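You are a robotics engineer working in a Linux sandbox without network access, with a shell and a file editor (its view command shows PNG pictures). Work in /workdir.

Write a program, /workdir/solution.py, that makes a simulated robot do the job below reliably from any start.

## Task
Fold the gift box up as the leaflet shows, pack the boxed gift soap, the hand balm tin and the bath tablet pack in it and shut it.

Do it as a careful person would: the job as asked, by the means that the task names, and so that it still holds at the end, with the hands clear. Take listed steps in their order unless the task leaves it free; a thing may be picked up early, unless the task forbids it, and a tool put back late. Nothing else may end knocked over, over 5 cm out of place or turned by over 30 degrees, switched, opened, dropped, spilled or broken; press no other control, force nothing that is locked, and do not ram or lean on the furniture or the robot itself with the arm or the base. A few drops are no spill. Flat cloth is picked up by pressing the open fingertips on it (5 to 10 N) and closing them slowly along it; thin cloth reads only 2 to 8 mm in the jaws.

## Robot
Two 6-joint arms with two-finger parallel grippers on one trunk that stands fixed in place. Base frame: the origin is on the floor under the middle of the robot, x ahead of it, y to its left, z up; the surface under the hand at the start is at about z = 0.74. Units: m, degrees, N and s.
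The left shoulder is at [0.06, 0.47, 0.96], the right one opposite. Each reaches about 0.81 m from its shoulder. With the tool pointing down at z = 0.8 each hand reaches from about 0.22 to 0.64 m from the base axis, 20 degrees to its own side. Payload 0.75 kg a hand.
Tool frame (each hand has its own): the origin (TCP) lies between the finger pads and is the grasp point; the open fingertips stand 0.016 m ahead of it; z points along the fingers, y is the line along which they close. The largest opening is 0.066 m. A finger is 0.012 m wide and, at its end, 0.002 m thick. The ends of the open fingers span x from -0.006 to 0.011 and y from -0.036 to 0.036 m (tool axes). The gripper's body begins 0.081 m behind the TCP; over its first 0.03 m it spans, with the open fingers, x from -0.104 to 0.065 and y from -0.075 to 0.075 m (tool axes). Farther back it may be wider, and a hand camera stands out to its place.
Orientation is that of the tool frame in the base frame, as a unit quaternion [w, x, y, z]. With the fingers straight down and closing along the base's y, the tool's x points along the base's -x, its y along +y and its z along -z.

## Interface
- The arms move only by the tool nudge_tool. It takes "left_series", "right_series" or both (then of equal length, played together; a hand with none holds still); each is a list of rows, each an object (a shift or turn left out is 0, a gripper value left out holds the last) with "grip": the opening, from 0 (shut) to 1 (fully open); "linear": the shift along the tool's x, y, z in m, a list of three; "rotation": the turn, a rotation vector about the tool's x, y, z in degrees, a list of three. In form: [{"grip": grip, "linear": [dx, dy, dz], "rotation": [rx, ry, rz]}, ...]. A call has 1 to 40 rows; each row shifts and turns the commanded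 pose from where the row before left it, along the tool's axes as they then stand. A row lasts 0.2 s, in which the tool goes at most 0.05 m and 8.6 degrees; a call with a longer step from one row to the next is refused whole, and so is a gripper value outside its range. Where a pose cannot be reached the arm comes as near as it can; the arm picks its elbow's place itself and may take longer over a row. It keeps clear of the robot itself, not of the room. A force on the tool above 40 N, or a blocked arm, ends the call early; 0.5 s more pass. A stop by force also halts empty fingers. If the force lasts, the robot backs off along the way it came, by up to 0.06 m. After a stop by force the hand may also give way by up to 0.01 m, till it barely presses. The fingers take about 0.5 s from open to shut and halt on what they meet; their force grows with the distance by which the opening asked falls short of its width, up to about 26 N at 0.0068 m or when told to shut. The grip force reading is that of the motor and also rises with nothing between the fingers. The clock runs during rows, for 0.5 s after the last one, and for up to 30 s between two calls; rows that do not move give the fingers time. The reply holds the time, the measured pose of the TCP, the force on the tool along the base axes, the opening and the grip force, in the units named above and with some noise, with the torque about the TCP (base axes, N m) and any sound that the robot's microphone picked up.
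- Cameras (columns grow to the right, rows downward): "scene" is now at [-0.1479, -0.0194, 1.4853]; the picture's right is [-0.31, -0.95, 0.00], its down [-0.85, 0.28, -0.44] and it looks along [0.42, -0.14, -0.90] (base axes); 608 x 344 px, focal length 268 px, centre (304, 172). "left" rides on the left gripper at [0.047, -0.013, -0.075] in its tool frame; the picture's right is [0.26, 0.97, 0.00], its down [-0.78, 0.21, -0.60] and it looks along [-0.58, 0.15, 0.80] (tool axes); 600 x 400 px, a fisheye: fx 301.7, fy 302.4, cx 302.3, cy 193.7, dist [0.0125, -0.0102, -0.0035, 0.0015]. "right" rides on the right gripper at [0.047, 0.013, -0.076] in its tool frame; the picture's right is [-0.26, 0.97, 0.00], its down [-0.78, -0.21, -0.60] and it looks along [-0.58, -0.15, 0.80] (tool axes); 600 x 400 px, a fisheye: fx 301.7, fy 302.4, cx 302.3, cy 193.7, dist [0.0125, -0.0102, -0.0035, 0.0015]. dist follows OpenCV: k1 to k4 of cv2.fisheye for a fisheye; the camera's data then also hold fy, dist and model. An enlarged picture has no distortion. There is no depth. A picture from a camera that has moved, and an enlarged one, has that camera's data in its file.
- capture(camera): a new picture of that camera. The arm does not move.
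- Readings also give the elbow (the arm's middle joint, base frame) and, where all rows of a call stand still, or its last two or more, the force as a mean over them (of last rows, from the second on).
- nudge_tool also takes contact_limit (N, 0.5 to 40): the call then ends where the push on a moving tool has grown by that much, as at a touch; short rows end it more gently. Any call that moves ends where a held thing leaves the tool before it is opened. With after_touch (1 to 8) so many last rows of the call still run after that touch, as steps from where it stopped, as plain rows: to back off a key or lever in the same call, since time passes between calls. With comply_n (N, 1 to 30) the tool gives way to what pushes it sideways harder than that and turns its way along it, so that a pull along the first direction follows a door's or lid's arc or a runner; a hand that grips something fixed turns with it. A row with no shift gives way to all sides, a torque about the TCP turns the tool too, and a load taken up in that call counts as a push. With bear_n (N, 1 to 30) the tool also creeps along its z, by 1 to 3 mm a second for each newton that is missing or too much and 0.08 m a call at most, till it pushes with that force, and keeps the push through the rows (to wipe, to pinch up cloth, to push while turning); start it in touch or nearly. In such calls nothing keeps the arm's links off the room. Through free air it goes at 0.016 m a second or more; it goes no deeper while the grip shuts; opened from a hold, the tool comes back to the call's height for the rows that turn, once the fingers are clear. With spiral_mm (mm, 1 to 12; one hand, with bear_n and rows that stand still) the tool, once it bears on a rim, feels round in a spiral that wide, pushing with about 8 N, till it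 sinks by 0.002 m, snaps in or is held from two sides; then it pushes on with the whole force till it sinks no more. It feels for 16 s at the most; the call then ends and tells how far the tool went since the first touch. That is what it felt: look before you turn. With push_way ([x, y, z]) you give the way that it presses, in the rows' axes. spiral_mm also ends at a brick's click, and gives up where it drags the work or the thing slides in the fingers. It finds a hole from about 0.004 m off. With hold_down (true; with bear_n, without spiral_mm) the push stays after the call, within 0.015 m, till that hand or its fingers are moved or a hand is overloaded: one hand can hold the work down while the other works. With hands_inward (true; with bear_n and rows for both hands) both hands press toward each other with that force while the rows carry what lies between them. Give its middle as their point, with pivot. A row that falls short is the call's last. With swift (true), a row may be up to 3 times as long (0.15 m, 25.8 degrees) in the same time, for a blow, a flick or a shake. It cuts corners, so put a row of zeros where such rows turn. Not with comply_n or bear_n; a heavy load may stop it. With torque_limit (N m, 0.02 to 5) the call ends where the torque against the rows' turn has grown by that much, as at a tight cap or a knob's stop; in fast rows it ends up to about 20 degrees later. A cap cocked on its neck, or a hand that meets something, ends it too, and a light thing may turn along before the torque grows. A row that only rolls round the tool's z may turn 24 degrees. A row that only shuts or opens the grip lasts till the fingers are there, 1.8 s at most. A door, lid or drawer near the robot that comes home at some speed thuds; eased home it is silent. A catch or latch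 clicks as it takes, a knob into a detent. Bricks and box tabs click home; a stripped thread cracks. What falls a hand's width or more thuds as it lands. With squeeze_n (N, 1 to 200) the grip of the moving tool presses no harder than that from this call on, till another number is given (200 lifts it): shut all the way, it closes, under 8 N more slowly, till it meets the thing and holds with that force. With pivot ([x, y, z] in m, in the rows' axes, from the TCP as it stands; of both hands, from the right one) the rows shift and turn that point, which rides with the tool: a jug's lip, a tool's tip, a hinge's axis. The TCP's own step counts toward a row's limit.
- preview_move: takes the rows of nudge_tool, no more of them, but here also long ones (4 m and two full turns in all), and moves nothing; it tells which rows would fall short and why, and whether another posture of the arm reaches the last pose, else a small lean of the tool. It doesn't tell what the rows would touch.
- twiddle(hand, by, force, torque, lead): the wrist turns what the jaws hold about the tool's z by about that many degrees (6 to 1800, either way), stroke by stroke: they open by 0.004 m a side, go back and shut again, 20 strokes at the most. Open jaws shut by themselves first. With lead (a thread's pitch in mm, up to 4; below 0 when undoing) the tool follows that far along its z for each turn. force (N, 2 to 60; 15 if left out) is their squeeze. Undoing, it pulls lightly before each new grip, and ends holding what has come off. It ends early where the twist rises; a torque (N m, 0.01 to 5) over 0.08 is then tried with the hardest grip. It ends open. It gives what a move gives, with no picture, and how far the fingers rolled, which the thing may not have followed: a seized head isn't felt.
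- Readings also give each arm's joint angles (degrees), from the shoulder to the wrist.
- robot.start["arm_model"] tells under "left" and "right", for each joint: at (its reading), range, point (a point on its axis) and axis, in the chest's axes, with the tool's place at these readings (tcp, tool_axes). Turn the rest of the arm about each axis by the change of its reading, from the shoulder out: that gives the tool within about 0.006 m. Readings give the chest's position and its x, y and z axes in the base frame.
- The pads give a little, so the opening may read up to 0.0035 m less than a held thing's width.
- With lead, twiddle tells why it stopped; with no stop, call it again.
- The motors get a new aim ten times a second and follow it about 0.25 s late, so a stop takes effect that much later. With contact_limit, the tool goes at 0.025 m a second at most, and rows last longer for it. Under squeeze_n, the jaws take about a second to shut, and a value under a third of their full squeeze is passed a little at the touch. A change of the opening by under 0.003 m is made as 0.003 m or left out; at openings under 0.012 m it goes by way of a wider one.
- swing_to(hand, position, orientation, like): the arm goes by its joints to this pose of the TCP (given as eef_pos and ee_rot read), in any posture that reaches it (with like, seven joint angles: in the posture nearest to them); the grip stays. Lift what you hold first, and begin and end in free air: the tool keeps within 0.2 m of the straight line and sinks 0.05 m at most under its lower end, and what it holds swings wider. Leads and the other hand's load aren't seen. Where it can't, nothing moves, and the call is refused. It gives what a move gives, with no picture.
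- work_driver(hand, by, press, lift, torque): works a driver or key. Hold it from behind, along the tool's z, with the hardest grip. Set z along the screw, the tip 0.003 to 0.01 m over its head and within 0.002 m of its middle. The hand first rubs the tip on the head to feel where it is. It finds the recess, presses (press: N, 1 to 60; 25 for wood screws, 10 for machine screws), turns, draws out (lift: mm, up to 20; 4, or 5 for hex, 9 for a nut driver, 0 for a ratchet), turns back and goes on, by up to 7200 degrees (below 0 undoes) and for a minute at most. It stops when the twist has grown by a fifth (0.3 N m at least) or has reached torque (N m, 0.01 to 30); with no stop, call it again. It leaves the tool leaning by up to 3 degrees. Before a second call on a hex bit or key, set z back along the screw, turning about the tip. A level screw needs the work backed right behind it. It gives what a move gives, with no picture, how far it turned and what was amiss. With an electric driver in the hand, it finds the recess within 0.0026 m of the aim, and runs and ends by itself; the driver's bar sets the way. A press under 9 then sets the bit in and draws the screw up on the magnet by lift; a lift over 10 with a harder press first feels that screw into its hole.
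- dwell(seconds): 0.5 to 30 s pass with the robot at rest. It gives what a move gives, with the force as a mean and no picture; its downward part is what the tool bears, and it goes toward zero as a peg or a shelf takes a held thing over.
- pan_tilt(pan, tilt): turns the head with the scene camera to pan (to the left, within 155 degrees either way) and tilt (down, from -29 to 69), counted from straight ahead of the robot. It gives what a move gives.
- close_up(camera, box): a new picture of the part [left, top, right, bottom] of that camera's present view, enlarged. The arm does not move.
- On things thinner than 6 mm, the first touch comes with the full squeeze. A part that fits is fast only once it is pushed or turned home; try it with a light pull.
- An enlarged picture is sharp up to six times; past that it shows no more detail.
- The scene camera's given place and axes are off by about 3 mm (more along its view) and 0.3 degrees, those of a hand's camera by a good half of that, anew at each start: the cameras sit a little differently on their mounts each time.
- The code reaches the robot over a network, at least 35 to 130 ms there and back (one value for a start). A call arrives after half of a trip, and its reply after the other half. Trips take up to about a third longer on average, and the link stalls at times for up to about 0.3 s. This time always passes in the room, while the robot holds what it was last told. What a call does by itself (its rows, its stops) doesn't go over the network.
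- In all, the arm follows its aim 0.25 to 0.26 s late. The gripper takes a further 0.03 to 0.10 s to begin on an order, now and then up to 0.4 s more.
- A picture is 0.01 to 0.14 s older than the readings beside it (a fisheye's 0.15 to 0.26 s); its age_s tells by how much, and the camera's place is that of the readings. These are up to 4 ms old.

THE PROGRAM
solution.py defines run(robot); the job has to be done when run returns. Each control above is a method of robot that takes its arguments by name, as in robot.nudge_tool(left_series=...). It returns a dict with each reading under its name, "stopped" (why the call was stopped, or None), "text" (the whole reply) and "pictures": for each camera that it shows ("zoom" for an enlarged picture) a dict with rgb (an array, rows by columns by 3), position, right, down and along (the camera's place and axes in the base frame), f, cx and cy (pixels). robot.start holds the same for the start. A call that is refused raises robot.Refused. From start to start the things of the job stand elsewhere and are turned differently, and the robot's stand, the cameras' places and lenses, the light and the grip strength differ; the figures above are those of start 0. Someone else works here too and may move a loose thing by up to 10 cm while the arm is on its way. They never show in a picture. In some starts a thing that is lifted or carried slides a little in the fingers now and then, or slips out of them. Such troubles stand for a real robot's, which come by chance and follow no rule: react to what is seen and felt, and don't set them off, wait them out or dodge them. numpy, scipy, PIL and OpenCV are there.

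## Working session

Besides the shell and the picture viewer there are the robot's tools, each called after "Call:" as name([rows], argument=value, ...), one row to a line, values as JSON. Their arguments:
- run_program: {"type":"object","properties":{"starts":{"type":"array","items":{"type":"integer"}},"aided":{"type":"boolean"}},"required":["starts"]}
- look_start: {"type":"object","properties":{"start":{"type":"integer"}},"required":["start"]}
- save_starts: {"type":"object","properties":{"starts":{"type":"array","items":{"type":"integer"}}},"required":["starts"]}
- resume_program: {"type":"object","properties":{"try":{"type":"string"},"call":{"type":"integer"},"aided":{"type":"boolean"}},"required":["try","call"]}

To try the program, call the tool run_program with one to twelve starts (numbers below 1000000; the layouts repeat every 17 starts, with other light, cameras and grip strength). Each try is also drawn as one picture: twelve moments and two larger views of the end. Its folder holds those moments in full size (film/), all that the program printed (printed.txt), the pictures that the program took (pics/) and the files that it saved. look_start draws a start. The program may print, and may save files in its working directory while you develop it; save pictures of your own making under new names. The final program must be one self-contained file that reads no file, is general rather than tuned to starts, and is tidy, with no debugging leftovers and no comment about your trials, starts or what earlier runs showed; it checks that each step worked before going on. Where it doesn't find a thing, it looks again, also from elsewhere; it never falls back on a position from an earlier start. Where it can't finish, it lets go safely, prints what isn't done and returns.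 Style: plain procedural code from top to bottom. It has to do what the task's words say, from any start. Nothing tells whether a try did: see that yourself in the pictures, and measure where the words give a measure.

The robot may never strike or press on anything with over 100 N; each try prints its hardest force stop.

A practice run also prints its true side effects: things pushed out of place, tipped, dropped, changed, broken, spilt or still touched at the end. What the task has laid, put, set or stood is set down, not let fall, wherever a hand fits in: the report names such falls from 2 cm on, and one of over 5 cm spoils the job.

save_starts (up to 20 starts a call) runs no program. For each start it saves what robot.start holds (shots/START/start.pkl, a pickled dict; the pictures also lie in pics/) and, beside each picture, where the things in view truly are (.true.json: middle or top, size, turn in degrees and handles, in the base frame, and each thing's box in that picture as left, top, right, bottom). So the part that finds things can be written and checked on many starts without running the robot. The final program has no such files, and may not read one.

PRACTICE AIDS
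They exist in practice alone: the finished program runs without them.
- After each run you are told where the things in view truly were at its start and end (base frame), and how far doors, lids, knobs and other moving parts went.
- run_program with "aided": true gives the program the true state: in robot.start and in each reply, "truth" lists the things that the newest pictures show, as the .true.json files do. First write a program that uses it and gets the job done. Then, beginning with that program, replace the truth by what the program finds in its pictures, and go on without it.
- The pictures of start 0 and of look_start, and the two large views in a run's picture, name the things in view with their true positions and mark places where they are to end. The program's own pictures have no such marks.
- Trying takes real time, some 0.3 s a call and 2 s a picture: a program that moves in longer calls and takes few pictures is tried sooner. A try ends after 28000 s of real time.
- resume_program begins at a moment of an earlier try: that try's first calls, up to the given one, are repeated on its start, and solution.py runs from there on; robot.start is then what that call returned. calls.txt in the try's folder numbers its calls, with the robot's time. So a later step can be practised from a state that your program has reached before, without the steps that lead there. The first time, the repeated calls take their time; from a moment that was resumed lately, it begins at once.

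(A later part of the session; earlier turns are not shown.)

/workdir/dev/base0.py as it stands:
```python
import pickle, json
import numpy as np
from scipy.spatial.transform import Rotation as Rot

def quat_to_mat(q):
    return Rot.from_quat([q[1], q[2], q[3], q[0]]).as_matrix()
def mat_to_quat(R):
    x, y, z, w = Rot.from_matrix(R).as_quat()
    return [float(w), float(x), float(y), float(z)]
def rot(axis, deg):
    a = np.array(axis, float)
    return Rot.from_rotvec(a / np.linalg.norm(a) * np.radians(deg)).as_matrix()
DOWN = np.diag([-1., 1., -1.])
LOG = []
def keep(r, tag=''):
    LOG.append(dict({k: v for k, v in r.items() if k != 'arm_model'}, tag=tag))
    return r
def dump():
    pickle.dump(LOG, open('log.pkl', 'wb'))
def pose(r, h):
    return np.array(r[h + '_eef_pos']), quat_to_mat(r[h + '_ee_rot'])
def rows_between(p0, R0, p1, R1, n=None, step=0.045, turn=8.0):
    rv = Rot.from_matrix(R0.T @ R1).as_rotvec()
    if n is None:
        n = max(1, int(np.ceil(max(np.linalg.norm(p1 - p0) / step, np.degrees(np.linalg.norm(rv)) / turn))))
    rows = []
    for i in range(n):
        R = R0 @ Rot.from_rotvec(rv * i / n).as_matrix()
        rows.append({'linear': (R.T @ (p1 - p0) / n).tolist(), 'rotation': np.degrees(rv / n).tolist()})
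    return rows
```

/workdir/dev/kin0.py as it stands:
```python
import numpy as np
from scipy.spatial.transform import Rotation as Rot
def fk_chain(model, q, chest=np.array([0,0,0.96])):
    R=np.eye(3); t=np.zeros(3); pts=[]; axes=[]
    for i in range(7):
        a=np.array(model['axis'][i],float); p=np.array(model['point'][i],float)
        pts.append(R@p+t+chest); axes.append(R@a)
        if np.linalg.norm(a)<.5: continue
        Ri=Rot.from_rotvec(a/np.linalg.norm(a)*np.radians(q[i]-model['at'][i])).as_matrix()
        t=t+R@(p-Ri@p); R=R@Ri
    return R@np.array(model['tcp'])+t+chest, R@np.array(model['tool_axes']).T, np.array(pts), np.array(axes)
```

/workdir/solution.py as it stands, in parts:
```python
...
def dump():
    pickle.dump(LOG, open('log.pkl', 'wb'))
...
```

View /workdir/tmp/a.png

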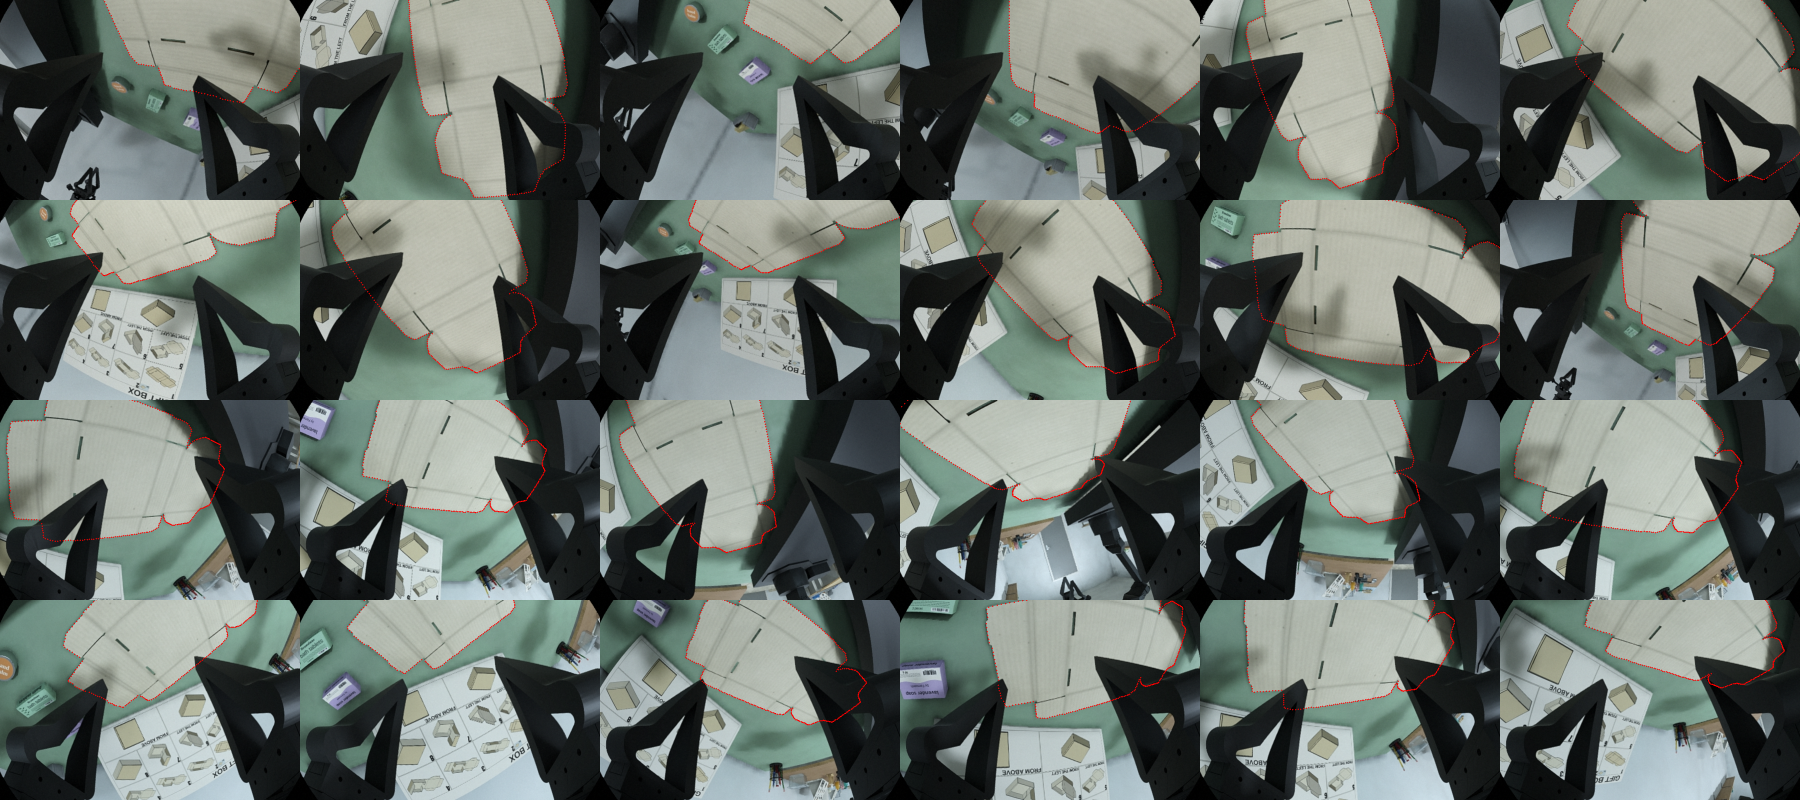

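```bash
cd /workdir; cat > tmp/cal2.py <<'E'
import sys; sys.path.insert(0,'dev')
import pickle,numpy as np
from base0 import *
from kin0 import *
from scipy.optimize import least_squares
np.set_printoptions(precision=2,suppress=True,linewidth=200)
D=pickle.load(open('tmp/cal.pkl','rb'))
M=pickle.load(open('shots/0/start.pkl','rb'))['arm_model']
J=[0,1,3,4,5,6]
for h in ('left','right'):
    d=[x for x in D if x[0]==h]
    print(h,'fk vs reading',np.array([(fk_chain(M[h],x[1])[0]-x[2])*1e3 for x in d]).mean(0),np.array([(fk_chain(M[h],x[1])[0]-x[2])*1e3 for x in d]).std(0))
    def res(x,mode):
        out=[]
        for e in d:
            q=np.array(e[1]); p0,R0,pts,ax=fk_chain(M[h],q)
            tip0=p0+R0[:,2]*.016
            # gravity torque proxies
            ms=[(pts[1]*.5+pts[3]*.5,.8,1),(pts[3]*.5+pts[5]*.5,.8,3),(pts[6],.9,5)]
            tau=np.array([sum(np.cross(c-pts[j],[0,0,-9.81*m])@ax[j] for c,m,k in ms if k>=j or (k==5)) for j in range(7)])
            dq=np.zeros(7);dq[J]=x[:6]
            if mode>=1: dq[[1,3,4,5]]+=x[6:10]*tau[[1,3,4,5]]
            p,R,_,_=fk_chain(M[h],q+dq)
            tip=p+R[:,2]*.016+R@x[10:13]/1e3*(mode>=2)
            if mode>=3: R=R@Rot.from_rotvec(np.radians(x[13:16])).as_matrix(); tip=tip+x[16:19]/1e3
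            meas_t=e[4]-(e[2]+e[3][:,2]*.016)
            meas_r=Rot.from_matrix(e[5]@e[3].T).as_rotvec()
            out.append(np.r_[(meas_t-(tip-tip0))*1e3,np.degrees(meas_r-Rot.from_matrix(R@R0.T).as_rotvec())*4])
        return np.r_[np.ravel(out),x*.02]
    for mode in range(4):
        r=least_squares(res,np.zeros(19),args=(mode,))
        e=r.fun[:-19].reshape(-1,6)
        print(mode,r.x,'\n   rms',np.sqrt((e**2).mean(0))/[1,1,1,4,4,4])
E
python3 tmp/cal2.py
```

```text
left fk vs reading [-0.02  0.09 -0.09] [0.27 0.19 0.33]
0 [-0.42 -0.64  1.15  2.73 -2.06 -0.97  0.    0.    0.    0.    0.    0.    0.    0.    0.    0.    0.    0.    0.  ] 
   rms [1.16 1.11 0.77 0.2  0.28 0.19]
1 [-0.42 -0.77  1.25  2.79 -2.03 -1.    0.02 -0.02  0.22 -0.23  0.    0.    0.    0.    0.    0.    0.    0.    0.  ] 
   rms [1.17 1.06 0.66 0.21 0.29 0.17]
2 [-0.59 -1.44  1.36  2.79 -1.68 -1.    0.06 -0.07  0.5   0.24  0.78 -0.1   3.27  0.    0.    0.    0.    0.    0.  ] 
   rms [1.02 0.94 0.69 0.19 0.29 0.12]
3 [-0.8   0.52 -0.63  2.64 -1.06 -0.5  -0.05 -0.02  0.11  0.03  0.5  -0.37  1.71  0.01 -0.07  0.49 -6.55  3.62 -1.64] 
   rms [0.68 0.59 0.52 0.11 0.22 0.1 ]
right fk vs reading [ 0.12 -0.13 -0.04] [0.31 0.22 0.4 ]
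0 [-1.04  0.11 -0.43  1.54  2.27 -5.16  0.    0.    0.    0.    0.    0.    0.    0.    0.    0.    0.    0.    0.  ] 
   rms [1.84 1.64 1.02 0.32 0.29 0.26]
1 [-1.05 -0.04 -0.51  1.63  2.32 -5.21  0.01  0.04  0.31 -0.63  0.    0.    0.    0.    0.    0.    0.    0.    0.  ] 
   rms [1.93 1.56 1.04 0.23 0.3  0.27]
2 [-0.89  1.08 -1.76  1.48  2.39 -5.   -0.04  0.16 -0.45 -0.7   2.92 -0.37 -3.04  0.    0.    0.    0.    0.    0.  ] 
   rms [0.81 1.56 0.76 0.28 0.24 0.26]
3 [ 0.08  0.01  0.87  1.25  2.02 -2.03 -0.01 -0.22 -0.06 -0.07  3.85  1.17 -2.99 -0.19 -0.38 -2.08 11.12 -1.44 -1.36] 
   rms [0.81 0.71 0.6  0.15 0.08 0.13]
```

```bash
cd /workdir; cat > dev/kin.py <<'E'
import numpy as np
from scipy.spatial.transform import Rotation

# ---------------------------------------------------------------- kinematics
HANDS = ('left', 'right')
MIRROR = {'left': -1.0, 'right': 1.0}
UPPER_ARM, FOREARM, WRIST_TO_TCP, TCP_TO_TIP = np.hypot(0.3, 0.06), 0.3, 0.2, 0.016
ELBOW_SET = np.degrees(np.arctan2(0.06, 0.3))
LOW = np.array([-175., -104., 2., -175., -105., -175.])
HIGH = np.array([175., 70., 178., 175., 126., 175.])
FLANGE = np.array([[0., 0., 1.], [0., 1., 0.], [-1., 0., 0.]])
EX, EY, EZ = np.eye(3)


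def unit(v):
    v = np.asarray(v, float)
    return v / np.linalg.norm(v)


def turn(axis, degrees):
    x, y, z = unit(axis)
    k = np.array([[0, -z, y], [z, 0, -x], [-y, x, 0]])
    a = np.radians(degrees)
    return np.eye(3) + np.sin(a) * k + (1 - np.cos(a)) * k @ k


def rx(degrees):
    c, s = np.cos(np.radians(degrees)), np.sin(np.radians(degrees))
    return np.array([[1, 0, 0], [0, c, -s], [0, s, c]])


def ry(degrees):
    c, s = np.cos(np.radians(degrees)), np.sin(np.radians(degrees))
    return np.array([[c, 0, s], [0, 1, 0], [-s, 0, c]])


def rz(degrees):
    c, s = np.cos(np.radians(degrees)), np.sin(np.radians(degrees))
    return np.array([[c, -s, 0], [s, c, 0], [0, 0, 1]])


def shoulder(hand):
    return np.array([0.06, -0.47 * MIRROR[hand], 0.96])


def links(hand, q):
    """Elbow, wrist, fingertip and tool axes for six joint angles."""
    m = MIRROR[hand]
    base = rz(m * q[0])
    elbow = shoulder(hand) + UPPER_ARM * base @ ry(q[1] + ELBOW_SET)[:, 2]
    fore = base @ ry(q[1] + q[2] - 90)
    wrist = elbow + FOREARM * fore[:, 0]
    axes = fore @ rx(m * q[3]) @ ry(q[4]) @ rx(m * q[5]) @ FLANGE
    return elbow, wrist, wrist + (WRIST_TO_TCP + TCP_TO_TIP) * axes[:, 2], axes


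def forward(hand, q):
    return links(hand, q)[2:]


def inverse(hand, tip, axes):
    """Joint angles (elbow up, wrist bent down) for a fingertip pose, or None beyond the arm's length."""
    m = MIRROR[hand]
    d = tip - (WRIST_TO_TCP + TCP_TO_TIP) * axes[:, 2] - shoulder(hand)
    span = np.linalg.norm(d)
    if not 0.08 < span < UPPER_ARM + FOREARM:
        return None
    azimuth = np.degrees(np.arctan2(d[1], d[0]))
    slope = np.degrees(np.arcsin(d[2] / span))
    at_shoulder = np.degrees(np.arccos((UPPER_ARM ** 2 + span ** 2 - FOREARM ** 2) / (2 * UPPER_ARM * span)))
    at_wrist = np.degrees(np.arccos((FOREARM ** 2 + span ** 2 - UPPER_ARM ** 2) / (2 * FOREARM * span)))
    q1 = 90 - slope - at_shoulder - ELBOW_SET
    pitch = at_wrist - slope
    w = (rz(azimuth) @ ry(pitch)).T @ axes @ FLANGE.T
    q4 = np.degrees(np.arccos(np.clip(w[0, 0], -1, 1)))
    q3 = np.degrees(np.arctan2(w[1, 0], -w[2, 0]))
    q5 = np.degrees(np.arctan2(w[0, 1], w[0, 2]))
    return np.array([m * azimuth, q1, pitch + 90 - q1, m * q3, q4, m * q5])


def to_quat(axes):
    x, y, z, w = Rotation.from_matrix(axes).as_quat()
    return [float(w), float(x), float(y), float(z)]


def from_quat(q):
    return Rotation.from_quat([q[1], q[2], q[3], q[0]]).as_matrix()


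def rotvec(axes):
    return np.degrees(Rotation.from_matrix(axes).as_rotvec())


def from_rotvec(degrees):
    return Rotation.from_rotvec(np.radians(degrees)).as_matrix()


def read_joints(hand, reply):
    axes = from_quat(reply[hand + '_ee_rot'])
    return inverse(hand, np.array(reply[hand + '_eef_pos']) + TCP_TO_TIP * axes[:, 2], axes)
E
cat > tmp/t.py <<'E'
import sys; sys.path.insert(0,'dev')
from kin import *
import pickle
np.set_printoptions(precision=2,suppress=True,linewidth=200)
L=pickle.load(open('runs/005_start0/log.pkl','rb'))
for l in L[::6]:
    for h in HANDS: print(read_joints(h,l)-np.array(l[h+'_joint angles'])[[0,1,3,4,5,6]],end=' ')
    print()
E
python3 tmp/t.py
cat dev/kin.py > solution.py; cat >> solution.py <<'E'
import pickle
def run(robot):
    rng=np.random.default_rng(1)
    q0=np.array([35,25,90,10,55,0.])
    cmd={}
    for h in HANDS:
        p,R=forward(h,q0+[0,-10,0,0,0,0]); cmd[h]=(p-R[:,2]*.016,R)
        r=robot.swing_to(hand=h,position=cmd[h][0].tolist(),orientation=to_quat(R))
    q=q0+[0,-10,0,0,0,0]; log=[]
    for i in range(45):
        while True:
            if i%3==0: qn=q0+rng.uniform(-1,1,6)*[8,25,35,30,35,60]
            else: qn=q+rng.uniform(-1,1,6)*[3,3,3,5,5,5]
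            p,R=forward('right',qn)
            if .84<p[2]<1.1 and p[1]<-.12 and .25<p[0]<.45: break
        n=int(max(2,np.ceil(np.abs((qn-q)/[3,3,3,4,4,4]).max())))
        S={}
        for h in HANDS:
            rows=[]
            for k in range(1,n+1):
                p,R=forward(h,q+(qn-q)*k/n); p=p-R[:,2]*.016
                rows.append({'linear':(cmd[h][1].T@(p-cmd[h][0])).tolist(),'rotation':rotvec(cmd[h][1].T@R).tolist()})
                cmd[h]=(p,R)
            S[h+'_series']=rows
        try: r=robot.nudge_tool(**S)
        except robot.Refused as e: print(e); break
        if r['stopped']: print(i,r['stopped'])
        log.append((q,qn,r)); q=qn
    pickle.dump(log,open('log.pkl','wb'))
E
```

```text
[-0.03 -0.17  0.19  0.12 -0.01  0.02] [-0.03 -0.1   0.06  0.06  0.07 -0.07] 
[ 0.02 -0.12  0.09 -0.03 -0.03  0.06] [-0.03 -0.09  0.08  0.06  0.05 -0.07] 
[-0.09 -0.08  0.03  0.04  0.01 -0.01] [-0.03 -0.09  0.08  0.06  0.05 -0.07] 
[ 0.06 -0.17  0.07 -0.04  0.08  0.2 ] [-0.03 -0.09  0.08  0.06  0.05 -0.07] 
[-0.   -0.1   0.03 -0.   -0.05  0.12] [ 0.05 -0.16  0.16 -0.05 -0.07 -0.02] 
[-0.   -0.1   0.02 -0.   -0.03  0.12] [ 0.01 -0.13  0.14 -0.03  0.03  0.07] 
[-0.   -0.1   0.02 -0.   -0.03  0.12] [ 0.02 -0.13  0.07 -0.13 -0.03  0.22] 
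[ 0.   -0.18  0.08 -0.01 -0.13  0.13] [ 0.04 -0.11  0.21 -0.13 -0.14  0.14] 
```

Call:
run_program(starts=[0,3,8])

```text
start 0: the program ran to its end; ended at 81 s after 47 calls; force stops 0; side effects: none; picture: runs/008_start0/film.png
truly, at the start (base frame, m): gift box middle [0.376, 0.085, 0.741], turned 24.0 degrees; boxed gift soap middle [0.491, -0.199, 0.751], turned -79.0 degrees; gift box inside top [0.376, 0.086, 0.743], turned 24.0 degrees; hand balm tin middle [0.28, -0.199, 0.75], turned 32.0 degrees; bath tablet pack middle [0.378, -0.204, 0.75], turned 92.0 degrees; gift box left side middle [0.273, 0.038, 0.741], turned to -0.0 degrees (shut 90.0, open 0.0); gift box back wall middle [0.332, 0.183, 0.741], turned to -0.0 degrees (shut 90.0, open 0.0); gift box left back ear middle [0.229, 0.137, 0.741], turned to 0.0 degrees (shut 90.0, open 0.0); gift box front wall middle [0.421, -0.014, 0.741], turned to -0.0 degrees (shut 90.0, open 0.0); gift box left front ear middle [0.317, -0.06, 0.741], turned to -0.0 degrees (shut 90.0, open 0.0); gift box right side middle [0.48, 0.131, 0.741], turned to -0.0 degrees (shut 90.0, open 0.0); gift box wall top middle [0.433, -0.041, 0.741], turned to -0.0 degrees (shut 90.0, open 0.0); gift box right back ear middle [0.435, 0.229, 0.741], turned to 0.0 degrees (shut 90.0, open 0.0); gift box inner wall middle [0.445, -0.068, 0.741], turned to -0.0 degrees (shut 90.0, open 0.0); gift box right front ear middle [0.523, 0.033, 0.741], turned to -0.0 degrees (shut 90.0, open 0.0); gift box lid middle [0.29, 0.277, 0.741], turned to 0.0 degrees (shut 90.0, open 0.0)
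truly, at the end (base frame, m): gift box middle [0.376, 0.085, 0.741], turned 24.0 degrees; boxed gift soap middle [0.491, -0.199, 0.751], turned -79.0 degrees; gift box inside top [0.376, 0.086, 0.743], turned 24.0 degrees; hand balm tin middle [0.28, -0.199, 0.75], turned 32.0 degrees; bath tablet pack middle [0.378, -0.204, 0.75], turned 92.0 degrees; gift box right lid wing middle [0.382, 0.322, 0.741], turned to 0.0 degrees (shut 90.0, open 0.0); gift box lid middle [0.29, 0.277, 0.741], turned to 0.0 degrees (shut 90.0, open 0.0); gift box lid flap middle [0.25, 0.367, 0.741], turned to 0.0 degrees (shut 90.0, open 0.0); gift box back wall middle [0.332, 0.183, 0.741], turned to -0.0 degrees (shut 90.0, open 0.0); gift box right back ear middle [0.435, 0.229, 0.741], turned to 0.0 degrees (shut 90.0, open 0.0); gift box left lid wing middle [0.195, 0.239, 0.741], turned to 0.0 degrees (shut 90.0, open 0.0); gift box left back ear middle [0.229, 0.137, 0.741], turned to 0.0 degrees (shut 90.0, open 0.0); gift box right side middle [0.48, 0.131, 0.741], turned to -0.0 degrees (shut 90.0, open 0.0); gift box left front ear middle [0.317, -0.06, 0.741], turned to -0.0 degrees (shut 90.0, open 0.0); gift box inner wall middle [0.445, -0.068, 0.741], turned to -0.0 degrees (shut 90.0, open 0.0); gift box left side middle [0.273, 0.038, 0.741], turned to -0.0 degrees (shut 90.0, open 0.0)
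truly, parts that move: gift box left side turns from 90 (shut) to 0 (open) degrees: -0 at the start, -0 to -0 on the way, -0 at the end; gift box back wall turns from 90 (shut) to 0 (open) degrees: -0 at the start, -0 to -0 on the way, -0 at the end; gift box left back ear turns from 90 (shut) to 0 (open) degrees: 0 at the start, 0 to 0 on the way, 0 at the end; gift box front wall turns from 90 (shut) to 0 (open) degrees: -0 at the start, -0 to -0 on the way, -0 at the end; gift box left front ear turns from 90 (shut) to 0 (open) degrees: -0 at the start, -0 to -0 on the way, -0 at the end; gift box right side turns from 90 (shut) to 0 (open) degrees: -0 at the start, -0 to -0 on the way, -0 at the end; gift box wall top turns from 90 (shut) to 0 (open) degrees: -0 at the start, -0 to -0 on the way, -0 at the end; gift box right back ear turns from 90 (shut) to 0 (open) degrees: 0 at the start, 0 to 0 on the way, 0 at the end

start 3: the program ran to its end; ended at 78 s after 47 calls; force stops 0; side effects: none; picture: runs/008_start3/film.png
truly, at the start (base frame, m): gift box middle [0.389, 0.151, 0.741], turned -1.0 degrees; boxed gift soap middle [0.328, -0.149, 0.751], turned -31.0 degrees; gift box inside top [0.389, 0.153, 0.743], turned -1.0 degrees; hand balm tin middle [0.611, -0.178, 0.75], turned 78.0 degrees; bath tablet pack middle [0.514, -0.096, 0.75], turned 101.0 degrees; gift box left side middle [0.276, 0.153, 0.741], turned to -0.0 degrees (shut 90.0, open 0.0); gift box inner wall middle [0.386, -0.017, 0.741], turned to -0.0 degrees (shut 90.0, open 0.0); gift box left back ear middle [0.279, 0.261, 0.741], turned to 0.0 degrees (shut 90.0, open 0.0); gift box left front ear middle [0.274, 0.046, 0.741], turned to -0.0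 degrees (shut 90.0, open 0.0); gift box back wall middle [0.392, 0.259, 0.741], turned to -0.0 degrees (shut 90.0, open 0.0); gift box front wall middle [0.387, 0.043, 0.741], turned to -0.0 degrees (shut 90.0, open 0.0); gift box wall top middle [0.386, 0.013, 0.741], turned to -0.0 degrees (shut 90.0, open 0.0); gift box right side middle [0.503, 0.148, 0.741], turned to -0.0 degrees (shut 90.0, open 0.0); gift box right back ear middle [0.505, 0.256, 0.741], turned to 0.0 degrees (shut 90.0, open 0.0); gift box right front ear middle [0.5, 0.041, 0.741], turned to -0.0 degrees (shut 90.0, open 0.0); gift box left lid wing middle [0.292, 0.368, 0.741], turned to 0.0 degrees (shut 90.0, open 0.0)
truly, at the end (base frame, m): gift box middle [0.389, 0.151, 0.741], turned -1.0 degrees; boxed gift soap middle [0.328, -0.149, 0.751], turned -31.0 degrees; gift box inside top [0.389, 0.153, 0.743], turned -1.0 degrees; hand balm tin middle [0.611, -0.178, 0.75], turned 78.0 degrees; bath tablet pack middle [0.514, -0.096, 0.75], turned 101.0 degrees; gift box left lid wing middle [0.292, 0.368, 0.741], turned to 0.0 degrees (shut 90.0, open 0.0); gift box lid middle [0.394, 0.362, 0.741], turned to 0.0 degrees (shut 90.0, open 0.0); gift box left back ear middle [0.279, 0.261, 0.741], turned to 0.0 degrees (shut 90.0, open 0.0); gift box back wall middle [0.392, 0.259, 0.741], turned to -0.0 degrees (shut 90.0, open 0.0); gift box lid flap middle [0.396, 0.461, 0.741], turned to 0.0 degrees (shut 90.0, open 0.0); gift box right lid wing middle [0.497, 0.363, 0.741], turned to 0.0 degrees (shut 90.0, open 0.0); gift box left side middle [0.276, 0.153, 0.741], turned to -0.0 degrees (shut 90.0, open 0.0); gift box right back ear middle [0.505, 0.256, 0.741], turned to 0.0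 degrees (shut 90.0, open 0.0); gift box right side middle [0.503, 0.148, 0.741], turned to -0.0 degrees (shut 90.0, open 0.0); gift box left front ear middle [0.274, 0.046, 0.741], turned to -0.0 degrees (shut 90.0, open 0.0); gift box front wall middle [0.387, 0.043, 0.741], turned to -0.0 degrees (shut 90.0, open 0.0)
truly, parts that move: gift box left side turns from 90 (shut) to 0 (open) degrees: -0 at the start, -0 to -0 on the way, -0 at the end; gift box inner wall turns from 90 (shut) to 0 (open) degrees: -0 at the start, -0 to -0 on the way, -0 at the end; gift box left back ear turns from 90 (shut) to 0 (open) degrees: 0 at the start, 0 to 0 on the way, 0 at the end; gift box left front ear turns from 90 (shut) to 0 (open) degrees: -0 at the start, -0 to -0 on the way, -0 at the end; gift box back wall turns from 90 (shut) to 0 (open) degrees: -0 at the start, -0 to -0 on the way, -0 at the end; gift box front wall turns from 90 (shut) to 0 (open) degrees: -0 at the start, -0 to -0 on the way, -0 at the end; gift box wall top turns from 90 (shut) to 0 (open) degrees: -0 at the start, -0 to -0 on the way, -0 at the end; gift box right side turns from 90 (shut) to 0 (open) degrees: -0 at the start, -0 to -0 on the way, -0 at the end

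start 8: the program ran to its end; ended at 78 s after 47 calls; force stops 0; side effects: none; picture: runs/008_start8/film.png
truly, at the start (base frame, m): gift box middle [0.41, 0.122, 0.741], turned -14.0 degrees; boxed gift soap middle [0.356, -0.182, 0.751], turned -155.0 degrees; gift box inside top [0.41, 0.124, 0.743], turned -14.0 degrees; hand balm tin middle [0.338, -0.267, 0.75], turned -72.0 degrees; bath tablet pack middle [0.533, -0.154, 0.75], turned -1.0 degrees; gift box left side middle [0.3, 0.149, 0.741], turned to -0.0 degrees (shut 90.0, open 0.0); gift box left front ear middle [0.275, 0.044, 0.741], turned to -0.0 degrees (shut 90.0, open 0.0); gift box front wall middle [0.384, 0.017, 0.741], turned to -0.0 degrees (shut 90.0, open 0.0); gift box left back ear middle [0.325, 0.253, 0.741], turned to 0.0 degrees (shut 90.0, open 0.0); gift box back wall middle [0.435, 0.227, 0.741], turned to -0.0 degrees (shut 90.0, open 0.0); gift box wall top middle [0.377, -0.012, 0.741], turned to -0.0 degrees (shut 90.0, open 0.0); gift box inner wall middle [0.37, -0.041, 0.741], turned to -0.0 degrees (shut 90.0, open 0.0); gift box right side middle [0.52, 0.095, 0.741], turned to -0.0 degrees (shut 90.0, open 0.0); gift box right front ear middle [0.494, -0.009, 0.741], turned to -0.0 degrees (shut 90.0, open 0.0); gift box right back ear middle [0.545, 0.2, 0.741], turned to 0.0 degrees (shut 90.0, open 0.0); gift box left lid wing middle [0.361, 0.355, 0.741], turned to 0.0 degrees (shut 90.0, open 0.0)
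truly, at the end (base frame, m): gift box middle [0.41, 0.122, 0.741], turned -14.0 degrees; boxed gift soap middle [0.356, -0.182, 0.751], turned -155.0 degrees; gift box inside top [0.41, 0.124, 0.743], turned -14.0 degrees; hand balm tin middle [0.338, -0.267, 0.75], turned -72.0 degrees; bath tablet pack middle [0.533, -0.154, 0.75], turned -1.0 degrees; gift box left lid wing middle [0.361, 0.355, 0.741], turned to 0.0 degrees (shut 90.0, open 0.0); gift box left back ear middle [0.325, 0.253, 0.741], turned to 0.0 degrees (shut 90.0, open 0.0); gift box lid middle [0.46, 0.327, 0.741], turned to 0.0 degrees (shut 90.0, open 0.0); gift box back wall middle [0.435, 0.227, 0.741], turned to -0.0 degrees (shut 90.0, open 0.0); gift box lid flap middle [0.483, 0.423, 0.741], turned to 0.0 degrees (shut 90.0, open 0.0); gift box left side middle [0.3, 0.149, 0.741], turned to -0.0 degrees (shut 90.0, open 0.0); gift box right lid wing middle [0.56, 0.307, 0.741], turned to 0.0 degrees (shut 90.0, open 0.0); gift box right back ear middle [0.545, 0.2, 0.741], turned to 0.0 degrees (shut 90.0, open 0.0); gift box left front ear middle [0.275, 0.044, 0.741], turned to -0.0 degrees (shut 90.0, open 0.0); gift box inner wall middle [0.37, -0.041, 0.741], turned to -0.0 degrees (shut 90.0, open 0.0); gift box right side middle [0.52, 0.095, 0.741], turned to -0.0 degrees (shut 90.0, open 0.0)
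truly, parts that move: gift box left side turns from 90 (shut) to 0 (open) degrees: -0 at the start, -0 to -0 on the way, -0 at the end; gift box left front ear turns from 90 (shut) to 0 (open) degrees: -0 at the start, -0 to -0 on the way, -0 at the end; gift box front wall turns from 90 (shut) to 0 (open) degrees: -0 at the start, -0 to -0 on the way, -0 at the end; gift box left back ear turns from 90 (shut) to 0 (open) degrees: 0 at the start, 0 to 0 on the way, 0 at the end; gift box back wall turns from 90 (shut) to 0 (open) degrees: -0 at the start, -0 to -0 on the way, -0 at the end; gift box wall top turns from 90 (shut) to 0 (open) degrees: -0 at the start, -0 to -0 on the way, -0 at the end; gift box inner wall turns from 90 (shut) to 0 (open) degrees: -0 at the start, -0 to -0 on the way, -0 at the end; gift box right side turns from 90 (shut) to 0 (open) degrees: -0 at the start, -0 to -0 on the way, -0 at the end
```

```bash
cd /workdir; cat > tmp/fr.py <<'E'
import sys; sys.path.insert(0,'dev')
from kin import *
import pickle
np.set_printoptions(precision=2,suppress=True,linewidth=200)
for d in sys.argv[1:]:
  L=pickle.load(open(d+'/log.pkl','rb'))
  for h in HANDS:
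    E=np.array([qn-read_joints(h,r) for q,qn,r in L]); D=np.array([qn-q for q,qn,r in L]); Q=np.array([qn for q,qn,r in L])
    print(d,h)
    for j in range(6):
        big=abs(D[:,j])>2.5
        lk=[links(h,q) for q in Q]
        A=np.c_[np.sign(D[:,j]),np.ones(len(D))]
        x=np.linalg.lstsq(A[big],E[big,j],rcond=None)[0]
        print('  ',j,x,big.sum(),'rms',np.std(A[big]@x-E[big,j]).round(2),end=';')
    print()
  if d==sys.argv[1]:
    for i in range(0,45,2): print(Q[i].round(0),D[i].round(1),E[i])
E
python3 tmp/fr.py $(ls -d runs/*|tail -3)
```

```text
runs/008_start0 left
   0 [ 0.28 -0.  ] 12 rms 0.08;   1 [ 0.65 -0.83] 13 rms 0.15;   2 [ 0.54 -0.64] 15 rms 0.19;   3 [0.33 0.14] 28 rms 0.21;   4 [ 0.2  -0.06] 24 rms 0.17;   5 [ 0.44 -0.06] 32 rms 0.18;
runs/008_start0 right
   0 [ 0.31 -0.01] 12 rms 0.08;   1 [ 0.62 -0.83] 13 rms 0.18;   2 [ 0.52 -0.67] 15 rms 0.19;   3 [0.31 0.15] 28 rms 0.17;   4 [0.21 0.04] 24 rms 0.17;   5 [ 0.39 -0.08] 32 rms 0.17;
[ 40.  20.  93. -18.  73.   5.] [  5.2   5.5   3.5 -28.3  17.7   4.6] [ 0.35 -0.31 -0.04 -0.44  0.17  0.26]
[ 37.  21.  94. -21.  69.   8.] [-1.8 -1.4  1.5 -2.2 -0.1  4.8] [-0.25 -1.54 -0.33 -0.31  0.34  0.41]
[32.  6. 98. 22. 64. 54.] [-2.8  0.2 -0.2 -4.4  1.4  3.5] [-0.26 -1.2  -0.47  0.14  0.17  0.16]
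[ 31.   0. 100.  23.  78. -26.] [ -1.7  -4.2  -0.2   0.9  14.1 -82.3] [-0.29 -1.05 -0.6   0.15  0.44 -0.3 ]
[ 32.   1. 103.  23.  77. -22.] [ 2.4 -0.5  0.5 -4.8  1.7  4.2] [ 0.3  -0.68 -0.28  0.13  0.35  0.33]
[ 41.   1. 112. -15.  44. -23.] [ 1.1 -1.9 -0.6 -4.9 -2.4 -0.8] [ 0.44 -1.41 -0.84 -0.3  -0.22 -0.2 ]
[38.  6. 81.  5. 67. -5.] [ -0.9   4.4 -30.1  18.1  21.1  18.2] [-0.44  0.02 -1.65  0.32  0.26  0.48]
[42. 10. 84.  6. 67. -2.] [2.8 1.6 1.7 2.6 1.  4.2] [ 0.16 -0.37 -0.19  0.53 -0.08  0.09]
[31. 13. 95.  1. 78. 10.] [ 2.2  1.4  0.6 -2.1  2.8 -2.5] [ 0.44 -0.21 -0.11 -0.35  0.21 -0.07]
[ 32.   5. 107.  19.  62. -56.] [  3.  -10.4  11.7  15.2 -16.1 -67.2] [ 0.2  -1.33 -0.17  0.63 -0.1  -0.8 ]
[ 29.   5. 105.  22.  56. -65.] [-1.7 -0.5 -0.2  3.8 -1.8 -4.8] [-0.36 -0.77 -0.89  0.53 -0.36 -0.65]
[ 37.   5. 111.  30.  32.  16.] [-1.8 -1.5 -0.   0.2 -0.2  0.4] [-0.41 -1.47 -0.45  0.48 -0.32  0.12]
[40. 23. 74. -3. 86. 55.] [  4.6  16.9 -36.  -37.   53.9  41.7] [ 0.4  -0.23 -1.17 -0.25  0.19  0.08]
[40. 21. 78. -9. 86. 51.] [-0.6 -0.9  2.8 -3.3  1.1 -4.6] [-0.31 -1.66 -0.26 -0.23  0.25 -0.41]
[ 35.  18. 105.  -1.  68.   8.] [ 2.3  1.4 -0.6 -0.2 -0.3  3.7] [ 0.43 -0.19 -0.62  0.   -0.22  0.29]
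[ 34.  34.  78.  16.  71. -44.] [  0.5  17.1 -26.8  18.    1.8 -52.7] [ 0.25 -0.43 -0.98  0.51  0.05 -0.32]
[ 33.  36.  75.  14.  74. -45.] [-1.9  1.9 -1.2  1.4 -1.4 -2.9] [-0.28 -0.37 -1.14  0.28  0.03 -0.4 ]
[ 35.   9.  91.  13.  59. -38.] [-0.4  2.2 -0.7  0.   4.3 -2.7] [ 0.05 -0.12 -0.76  0.36  0.15 -0.69]
[ 40.  17. 103.  -7.  45. -14.] [  3.9   8.3  10.5 -18.1 -14.9  25.3] [ 0.31 -0.19 -0.39 -0.12 -0.    0.32]
[ 38.  12. 106.  -4.  42. -13.] [-0.9 -2.5  0.9 -1.3  0.6  4.1] [-0.32 -1.38 -0.41  0.08  0.15  0.19]
[ 32.  16. 102.  40.  73. -22.] [-1.6  1.6  1.2  3.6 -3.5  3.6] [-0.31 -0.28 -0.33  0.49  0.11  0.34]
[ 32.  16. 111.  -1.  72. -16.] [  0.5   1.7   9.6 -46.2  -5.6  10.6] [ 0.11 -0.22 -0.27 -0.34  0.09  0.29]
[ 31.  16. 111.  -6.  78.  -9.] [-0.2  1.1  2.2 -1.1  2.1  2.5] [-0.35 -0.23  0.03 -0.11 -0.03  0.12]
runs/008_start3 left
   0 [ 0.22 -0.05] 12 rms 0.09;   1 [ 0.58 -0.89] 13 rms 0.16;   2 [ 0.4  -0.57] 15 rms 0.2;   3 [0.27 0.19] 28 rms 0.19;   4 [ 0.18 -0.01] 24 rms 0.22;   5 [ 0.35 -0.03] 32 rms 0.16;
runs/008_start3 right
   0 [0.26 0.01] 12 rms 0.09;   1 [ 0.6  -0.86] 13 rms 0.18;   2 [ 0.67 -0.74] 15 rms 0.2;   3 [0.27 0.1 ] 28 rms 0.22;   4 [ 0.26 -0.01] 24 rms 0.18;   5 [ 0.37 -0.07] 32 rms 0.23;
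runs/008_start8 left
   0 [ 0.33 -0.06] 12 rms 0.11;   1 [ 0.61 -0.84] 13 rms 0.19;   2 [ 0.55 -0.65] 15 rms 0.24;   3 [0.33 0.17] 28 rms 0.21;   4 [ 0.23 -0.04] 24 rms 0.21;   5 [ 0.4  -0.06] 32 rms 0.2;
runs/008_start8 right
   0 [ 0.27 -0.05] 12 rms 0.09;   1 [ 0.6  -0.82] 13 rms 0.15;   2 [ 0.59 -0.72] 15 rms 0.27;   3 [0.33 0.14] 28 rms 0.21;   4 [0.22 0.  ] 24 rms 0.2;   5 [ 0.35 -0.11] 32 rms 0.23;
```

```bash
cd /workdir; cat > tmp/fr2.py <<'E'
import sys; sys.path.insert(0,'dev')
from kin import *
import pickle
from scipy.optimize import least_squares
np.set_printoptions(precision=3,suppress=True,linewidth=200)
def levers(h,q):
    el,wr,tip,R=links(h,q); m=MIRROR[h]
    base=rz(m*q[0]); fore=base@ry(q[1]+q[2]-90); out=base[:,0]
    c=R[:,2]*.1
    g=np.cross(c,-EZ)
    return np.array([(el-shoulder(h))@out,(wr-el)@out,c@out,g@fore[:,0]*m,g@(fore@rx(m*q[3]))[:,1]])
data=[]
for d in sys.argv[1:]:
  L=pickle.load(open(d+'/log.pkl','rb'))
  for h in HANDS:
    data.append((h,np.array([qn for q,qn,r in L]),np.array([read_joints(h,r) for q,qn,r in L]),np.array([levers(h,qn) for q,qn,r in L])))
def res(x,dd):
    out=[]
    for h,C,M,V in dd:
        sag=np.c_[0*V[:,0],V[:,:3]@x[6:9]+x[13],V[:,1:3]@x[9:11]+x[14],V[:,3]*x[11],V[:,4]*x[12],0*V[:,0]]
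        pred=np.clip(M[:-1],(C+sag-x[:6])[1:],(C+sag+x[:6])[1:])
        out.append(M[1:]-pred)
    return np.concatenate(out)
x0=np.r_[.28,.6,.54,.31,.22,.38,2,1,1,2,2,0,0,0,0]
r=least_squares(lambda x:res(x,data).ravel(),x0);print(r.x,res(r.x,data).std(0))
for dd in data:
    r=least_squares(lambda x:res(x,[dd]).ravel(),x0);print(r.x,res(r.x,[dd]).std(0))
E
python3 tmp/fr2.py $(ls -d runs/*|tail -3)
```

```text
[0.294 0.633 0.496 0.15  0.155 0.337 2.213 1.295 1.353 1.033 0.565 8.342 3.731 0.209 0.355] [0.103 0.127 0.193 0.178 0.194 0.22 ]
[ 0.323  0.647  0.503  0.164  0.152  0.386  1.657  2.902  0.92  -0.336 -0.062  9.014  4.296 -0.146  0.72 ] [0.083 0.12  0.169 0.172 0.167 0.215]
[ 0.343  0.629  0.47   0.149  0.17   0.328  2.695  0.079  1.533 -1.063  2.479  8.546  2.17   0.49   0.917] [0.088 0.116 0.156 0.155 0.191 0.217]
[ 0.246  0.641  0.456  0.114  0.122  0.295  1.777  3.076  0.782  0.151  0.272  9.362  4.081 -0.233  0.639] [0.1   0.119 0.194 0.158 0.225 0.208]
[ 0.3    0.601  0.596  0.137  0.184  0.322  1.622 -2.374  1.712  6.291 -0.694  6.675  3.909  1.325 -1.075] [0.105 0.12  0.158 0.204 0.157 0.238]
[ 0.307  0.624  0.452  0.154  0.149  0.369  2.904  2.85   2.435  0.579 -0.313  8.262  4.662 -0.344  0.459] [0.098 0.124 0.213 0.166 0.201 0.186]
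[0.255 0.665 0.516 0.186 0.157 0.315 2.763 1.247 0.612 1.636 1.583 8.092 3.132 0.144 0.202] [0.104 0.119 0.204 0.185 0.197 0.235]
```

```bash
cd /workdir; sed -i 's/np.hypot(0.3, 0.06)/np.hypot(0.3, 0.05955)/; s/np.arctan2(0.06, 0.3)/np.arctan2(0.05955, 0.3)/' dev/kin.py
cat > dev/motion.py <<'E'


# ---------------------------------------------------------------- moving the arms
FRICTION = np.array([0.29, 0.62, 0.50, 0.15, 0.15, 0.33])    # degrees by which a moving joint trails
ROW_SHIFT, ROW_TURN = 0.048, 8.3
TABLE = 0.74
ARM = {hand: {'offset': np.zeros(6), 'drag': np.zeros(6), 'trim': np.zeros(6), 'grip': 1.0} for hand in HANDS}
LAST = {}


class Trouble(Exception):
    pass


def sag(hand, q):
    """Degrees by which gravity pulls each joint past its command."""
    elbow, wrist, _, axes = links(hand, q)
    m = MIRROR[hand]
    out = rz(m * q[0])[:, 0]
    fore = rz(m * q[0]) @ ry(q[1] + q[2] - 90)
    a, b, c = (elbow - shoulder(hand)) @ out, (wrist - elbow) @ out, 0.1 * axes[:, 2] @ out
    g = np.cross(0.1 * axes[:, 2], -EZ)
    return np.array([0, 2.2 * a + 1.3 * b + 1.35 * c + 0.24, 1.03 * b + 0.57 * c + 0.33,
                     8.3 * m * g @ fore[:, 0], 3.7 * g @ (fore @ rx(m * q[3]))[:, 1], 0])


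def note(reply):
    LAST.clear()
    LAST.update(reply)
    for hand in HANDS:
        ARM[hand]['q'] = read_joints(hand, reply)
    return reply


def where(hand):
    """True fingertip and tool axes."""
    return forward(hand, ARM[hand]['q'] + ARM[hand]['offset'])


def goal(hand):
    """The true pose that the hand was last sent to."""
    return forward(hand, ARM[hand]['aim'] + ARM[hand]['offset'])


def joints_for(hand, tip, axes):
    q = inverse(hand, tip, axes)
    if q is None or np.any(q < LOW + 2) or np.any(q > HIGH - 2):
        raise Trouble('the %s hand cannot reach %s' % (hand, np.round(tip, 3)))
    return q - ARM[hand]['offset']


def swing(robot, hand, tip, axes):
    arm = ARM[hand]
    q = joints_for(hand, tip, axes)
    arm['drag'] = np.sign(q - arm['q'])
    arm['aim'], arm['trim'] = q, np.zeros(6)
    command = q - sag(hand, q) + FRICTION * arm['drag']
    tip, axes = arm['command'] = forward(hand, command)
    note(robot.swing_to(hand=hand, position=(tip - TCP_TO_TIP * axes[:, 2]).tolist(), orientation=to_quat(axes),
                        like=np.insert(command, 2, 0.0).tolist()))


def rows_to(hand, tip, axes, count):
    """Rows that take the hand's command to this pose."""
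    tip0, axes0 = ARM[hand]['command']
    shift = (tip - TCP_TO_TIP * axes[:, 2]) - (tip0 - TCP_TO_TIP * axes0[:, 2])
    spin = rotvec(axes0.T @ axes)
    ARM[hand]['command'] = (tip, axes)
    return [{'linear': ((axes0 @ from_rotvec(spin * k / count)).T @ shift / count).tolist(),
             'rotation': (spin / count).tolist(), 'grip': ARM[hand]['grip']} for k in range(count)]


def play(robot, **paths):
    """Follow true poses (tip, axes[, grip]), one a row, leading each joint by its friction and sag."""
    series = {hand: [] for hand in paths}
    for k in range(max(len(path) for path in paths.values())):
        commands, count = {}, 1
        for hand, path in paths.items():
            arm, step = ARM[hand], path[min(k, len(path) - 1)]
            q = joints_for(hand, step[0], step[1])
            arm['drag'] = np.clip(arm['drag'] + (q - arm['aim']) / 0.1, -1, 1)
            arm['aim'] = q
            if len(step) > 2:
                arm['grip'] = float(step[2])
            tip, axes = commands[hand] = forward(hand, q - sag(hand, q) + FRICTION * arm['drag'] + arm['trim'])
            tip0, axes0 = arm['command']
            shift = np.linalg.norm(tip - tip0 - TCP_TO_TIP * (axes[:, 2] - axes0[:, 2]))
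            count = max(count, int(np.ceil(max(shift / ROW_SHIFT, np.linalg.norm(rotvec(axes0.T @ axes)) / ROW_TURN))))
        for hand in paths:
            series[hand] += rows_to(hand, *commands[hand], count)
    total = len(next(iter(series.values())))
    for first in range(0, total, 40):
        reply = note(robot.nudge_tool(**{hand + '_series': rows[first:first + 40] for hand, rows in series.items()}))
        if reply['stopped']:
            raise Trouble(reply['stopped'])


def line(start, end, step=0.03, spin=7.0):
    """Poses along the straight way between two poses."""
    way = rotvec(start[1].T @ end[1])
    count = max(1, int(np.ceil(max(np.linalg.norm(end[0] - start[0]) / step, np.linalg.norm(way) / spin))))
    return [(start[0] + (end[0] - start[0]) * k / count, start[1] @ from_rotvec(way * k / count)) + tuple(end[2:])
            for k in range(1, count + 1)]


def route(hand, poses, step=0.03, spin=7.0):
    path = [goal(hand)]
    for pose in poses:
        path += line(path[-1], pose, step, spin)
    return path[1:]


def move(robot, hand, *poses, step=0.03):
    play(robot, **{hand: route(hand, poses, step)})


def settle(robot, hand, within=0.001):
    """In free air, take out what is left between the hand and its goal."""
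    arm = ARM[hand]
    for _ in range(3):
        if np.linalg.norm(where(hand)[0] - goal(hand)[0]) < within:
            break
        miss = arm['aim'] - arm['q']
        arm['trim'] = np.clip(arm['trim'] + np.where(miss * arm['drag'] > 0, miss, 0), -0.4, 0.4)
        arm['drag'] = np.where(np.abs(miss) > 0.08, np.sign(miss), arm['drag'])
        play(robot, **{hand: [goal(hand)]})
E
cat > dev/dbg.py <<'E'


import pickle
np.set_printoptions(precision=1, suppress=True, linewidth=220)
BOX = {'at': np.array([0.376, 0.0845, 0.74]), 'axes': rz(24.2)}
ANG = {}
SHORT = {'left side':'L','right side':'R','left front ear':'lf','right front ear':'rf','left back ear':'lb','right back ear':'rb','front wall':'F','wall top':'T','inner wall':'I','back wall':'B','lid':'D','lid flap':'P','left lid wing':'lw','right lid wing':'rw'}
def truth():
    out=[]
    for t in LAST.get('truth',[]):
        n=t['name'][9:]
        if n in SHORT and 'now' in t:
            if abs(t['now']-ANG.get(n,0))>=.9: out.append('%s=%.0f'%(SHORT[n],t['now'])); ANG[n]=t['now']
        if t['name']=='gift box':
            b=(t['centre'],t['yaw'],t['tilt'])
            if b!=ANG.get('box'): out.append('box=%s %s %s'%b); ANG['box']=b
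    return ' '.join(out)
def B(x,y,z): return BOX['at']+BOX['axes']@np.array([x,y,z])/1000
def inB(p): return BOX['axes'].T@(p-BOX['at'])*1000
def tool(lean_x, lean_y, roll):
    """wrist displaced toward +X by lean_x and +Y by lean_y degrees; roll about the fingers (0: jaws along Y, small camera toward -X)"""
    z=-unit([np.tan(np.radians(lean_x)),np.tan(np.radians(lean_y)),1])
    x=rz(roll)@-EX; y=unit(np.cross(z,x)); x=np.cross(y,z)
    return BOX['axes']@np.c_[x,y,z]
OUT=[]
def say(tag,*hands):
    s='%s t=%.0f '%(tag,LAST['time_s'])
    for h in hands:
        s+='%s%s e%s f%s o%.0f '%(h[0],inB(where(h)[0]),BOX['axes'].T@(where(h)[0]-goal(h)[0])*1000,(BOX['axes'].T@LAST[h+'_contact_force']).round(0),LAST[h+'_opening']*1000)
    s=' '.join(s.split()).replace('[ ','[')+' '+truth()
    OUT.append(s); open('out.txt','w').write('\n'.join(OUT)+'\n')
CAM={}
def snap(robot,x=0,y=0,z=30,size=130):
    if 'scene' not in CAM: CAM['scene']=robot.capture(camera='scene')['pictures']['scene']
    c=CAM['scene']; d=B(x,y,z)-c['position']; k=c['f']/(d@c['along'])
    u,v=c['cx']+k*d@c['right'],c['cy']+k*d@c['down']; w=size/1000*k
    robot.close_up(camera='scene',box=[int(u-w*1.5),int(v-w*.85),int(u+w*1.5),int(v+w*.85)])
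def save_state(name='state.pkl'):
    pickle.dump((ARM,BOX,CAM),open(name,'wb'))
OFFSETS0={'left':np.array([-0.42,-0.64,1.15,2.73,-2.06,-0.97]),'right':np.array([-1.04,0.11,-0.43,1.54,2.27,-5.16])}
E
cat > dev/show.py <<'E'
import sys,glob,cv2,numpy as np,os
d=sys.argv[1] if len(sys.argv)>1 and sys.argv[1].startswith('runs') else sorted(glob.glob('runs/*'),key=os.path.getmtime)[-1]
print(d)
if os.path.exists(d+'/out.txt'): print(open(d+'/out.txt').read())
fs=[f for f in sorted(glob.glob(d+'/pics/*.png')) if not os.path.basename(f).startswith('000') and 'scene' not in f]
sl=[a for a in sys.argv[1:] if ':' in a]
if sl: fs=eval('fs['+sl[0]+']')
if fs:
    w=600 if len(fs)<=6 else 456
    ims=[]
    for f in fs:
        im=cv2.imread(f); im=cv2.resize(im,(w,int(im.shape[0]*w/im.shape[1])),interpolation=cv2.INTER_AREA)
        im=np.clip(255*(im/255.)**.75,0,255).astype('u1')
        cv2.putText(im,os.path.basename(f)[:-4],(3,14),0,.5,(0,255,255),1); ims.append(im)
    H=max(i.shape[0] for i in ims); ims=[np.pad(i,((0,H-i.shape[0]),(0,0),(0,0))) for i in ims]
    n=min(len(ims),3 if len(fs)<=9 else 4)
    while len(ims)%n: ims.append(ims[0]*0)
    cv2.imwrite('tmp/a.png',np.vstack([np.hstack(ims[i:i+n]) for i in range(0,len(ims),n)]))
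E
cat > dev/e1.py <<'E'
def run(robot):
    note(robot.start)
    for h in HANDS: ARM[h]['offset']=OFFSETS0[h].copy()
    swing(robot,'left',B(-100,200,200),tool(0,20,0))
    swing(robot,'right',B(-50,-200,200),tool(0,-20,0))
    robot.pan_tilt(pan=8,tilt=55)
    CAM['scene']=robot.capture(camera='scene')['pictures']['scene']
    Rr=tool(10,-30,0); Rl=tool(-20,15,90)
    play(robot,right=route('right',[(B(-10,-40,60),Rr,0),(B(-10,-40,12),Rr,0)]),left=route('left',[(B(-115,50,60),Rl,1)]))
    say('near','left','right')
    move(robot,'right',(B(-10,-40,-2),Rr),step=.005); say('hold','right')
    # outer finger's pad at the card's edge
    def pad(x,z,R): 
        y=R[:,1]*np.sign(R[:,1]@BOX['axes'][:,0]); return (B(x,50,z)+y*.033,R)
    move(robot,'left',pad(-147,10,Rl)); settle(robot,'left'); say('above','left')
    move(robot,'left',pad(-147,-1,Rl),step=.004); say('down','left'); snap(robot,-100,20,20,100); robot.capture(camera='left')
    for x,z in [(-141,-1),(-138,-1),(-135,-1),(-134,3),(-133,7),(-131,12),(-126,17),(-120,22),(-110,30),(-95,38),(-85,40)]:
        move(robot,'left',pad(x,z,Rl),step=.004); say('x%d z%d'%(x,z),'left')
        if z in (7,22): robot.capture(camera='left')
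    snap(robot,-100,20,20,100)
    move(robot,'left',pad(-135,45,Rl),step=.01); say('back','left')
    note(robot.dwell(seconds=3)); say('wait')
    snap(robot,-100,20,20,100)
E
cat dev/kin.py dev/motion.py dev/dbg.py dev/e1.py > solution.py
```

```text
(no output)
```

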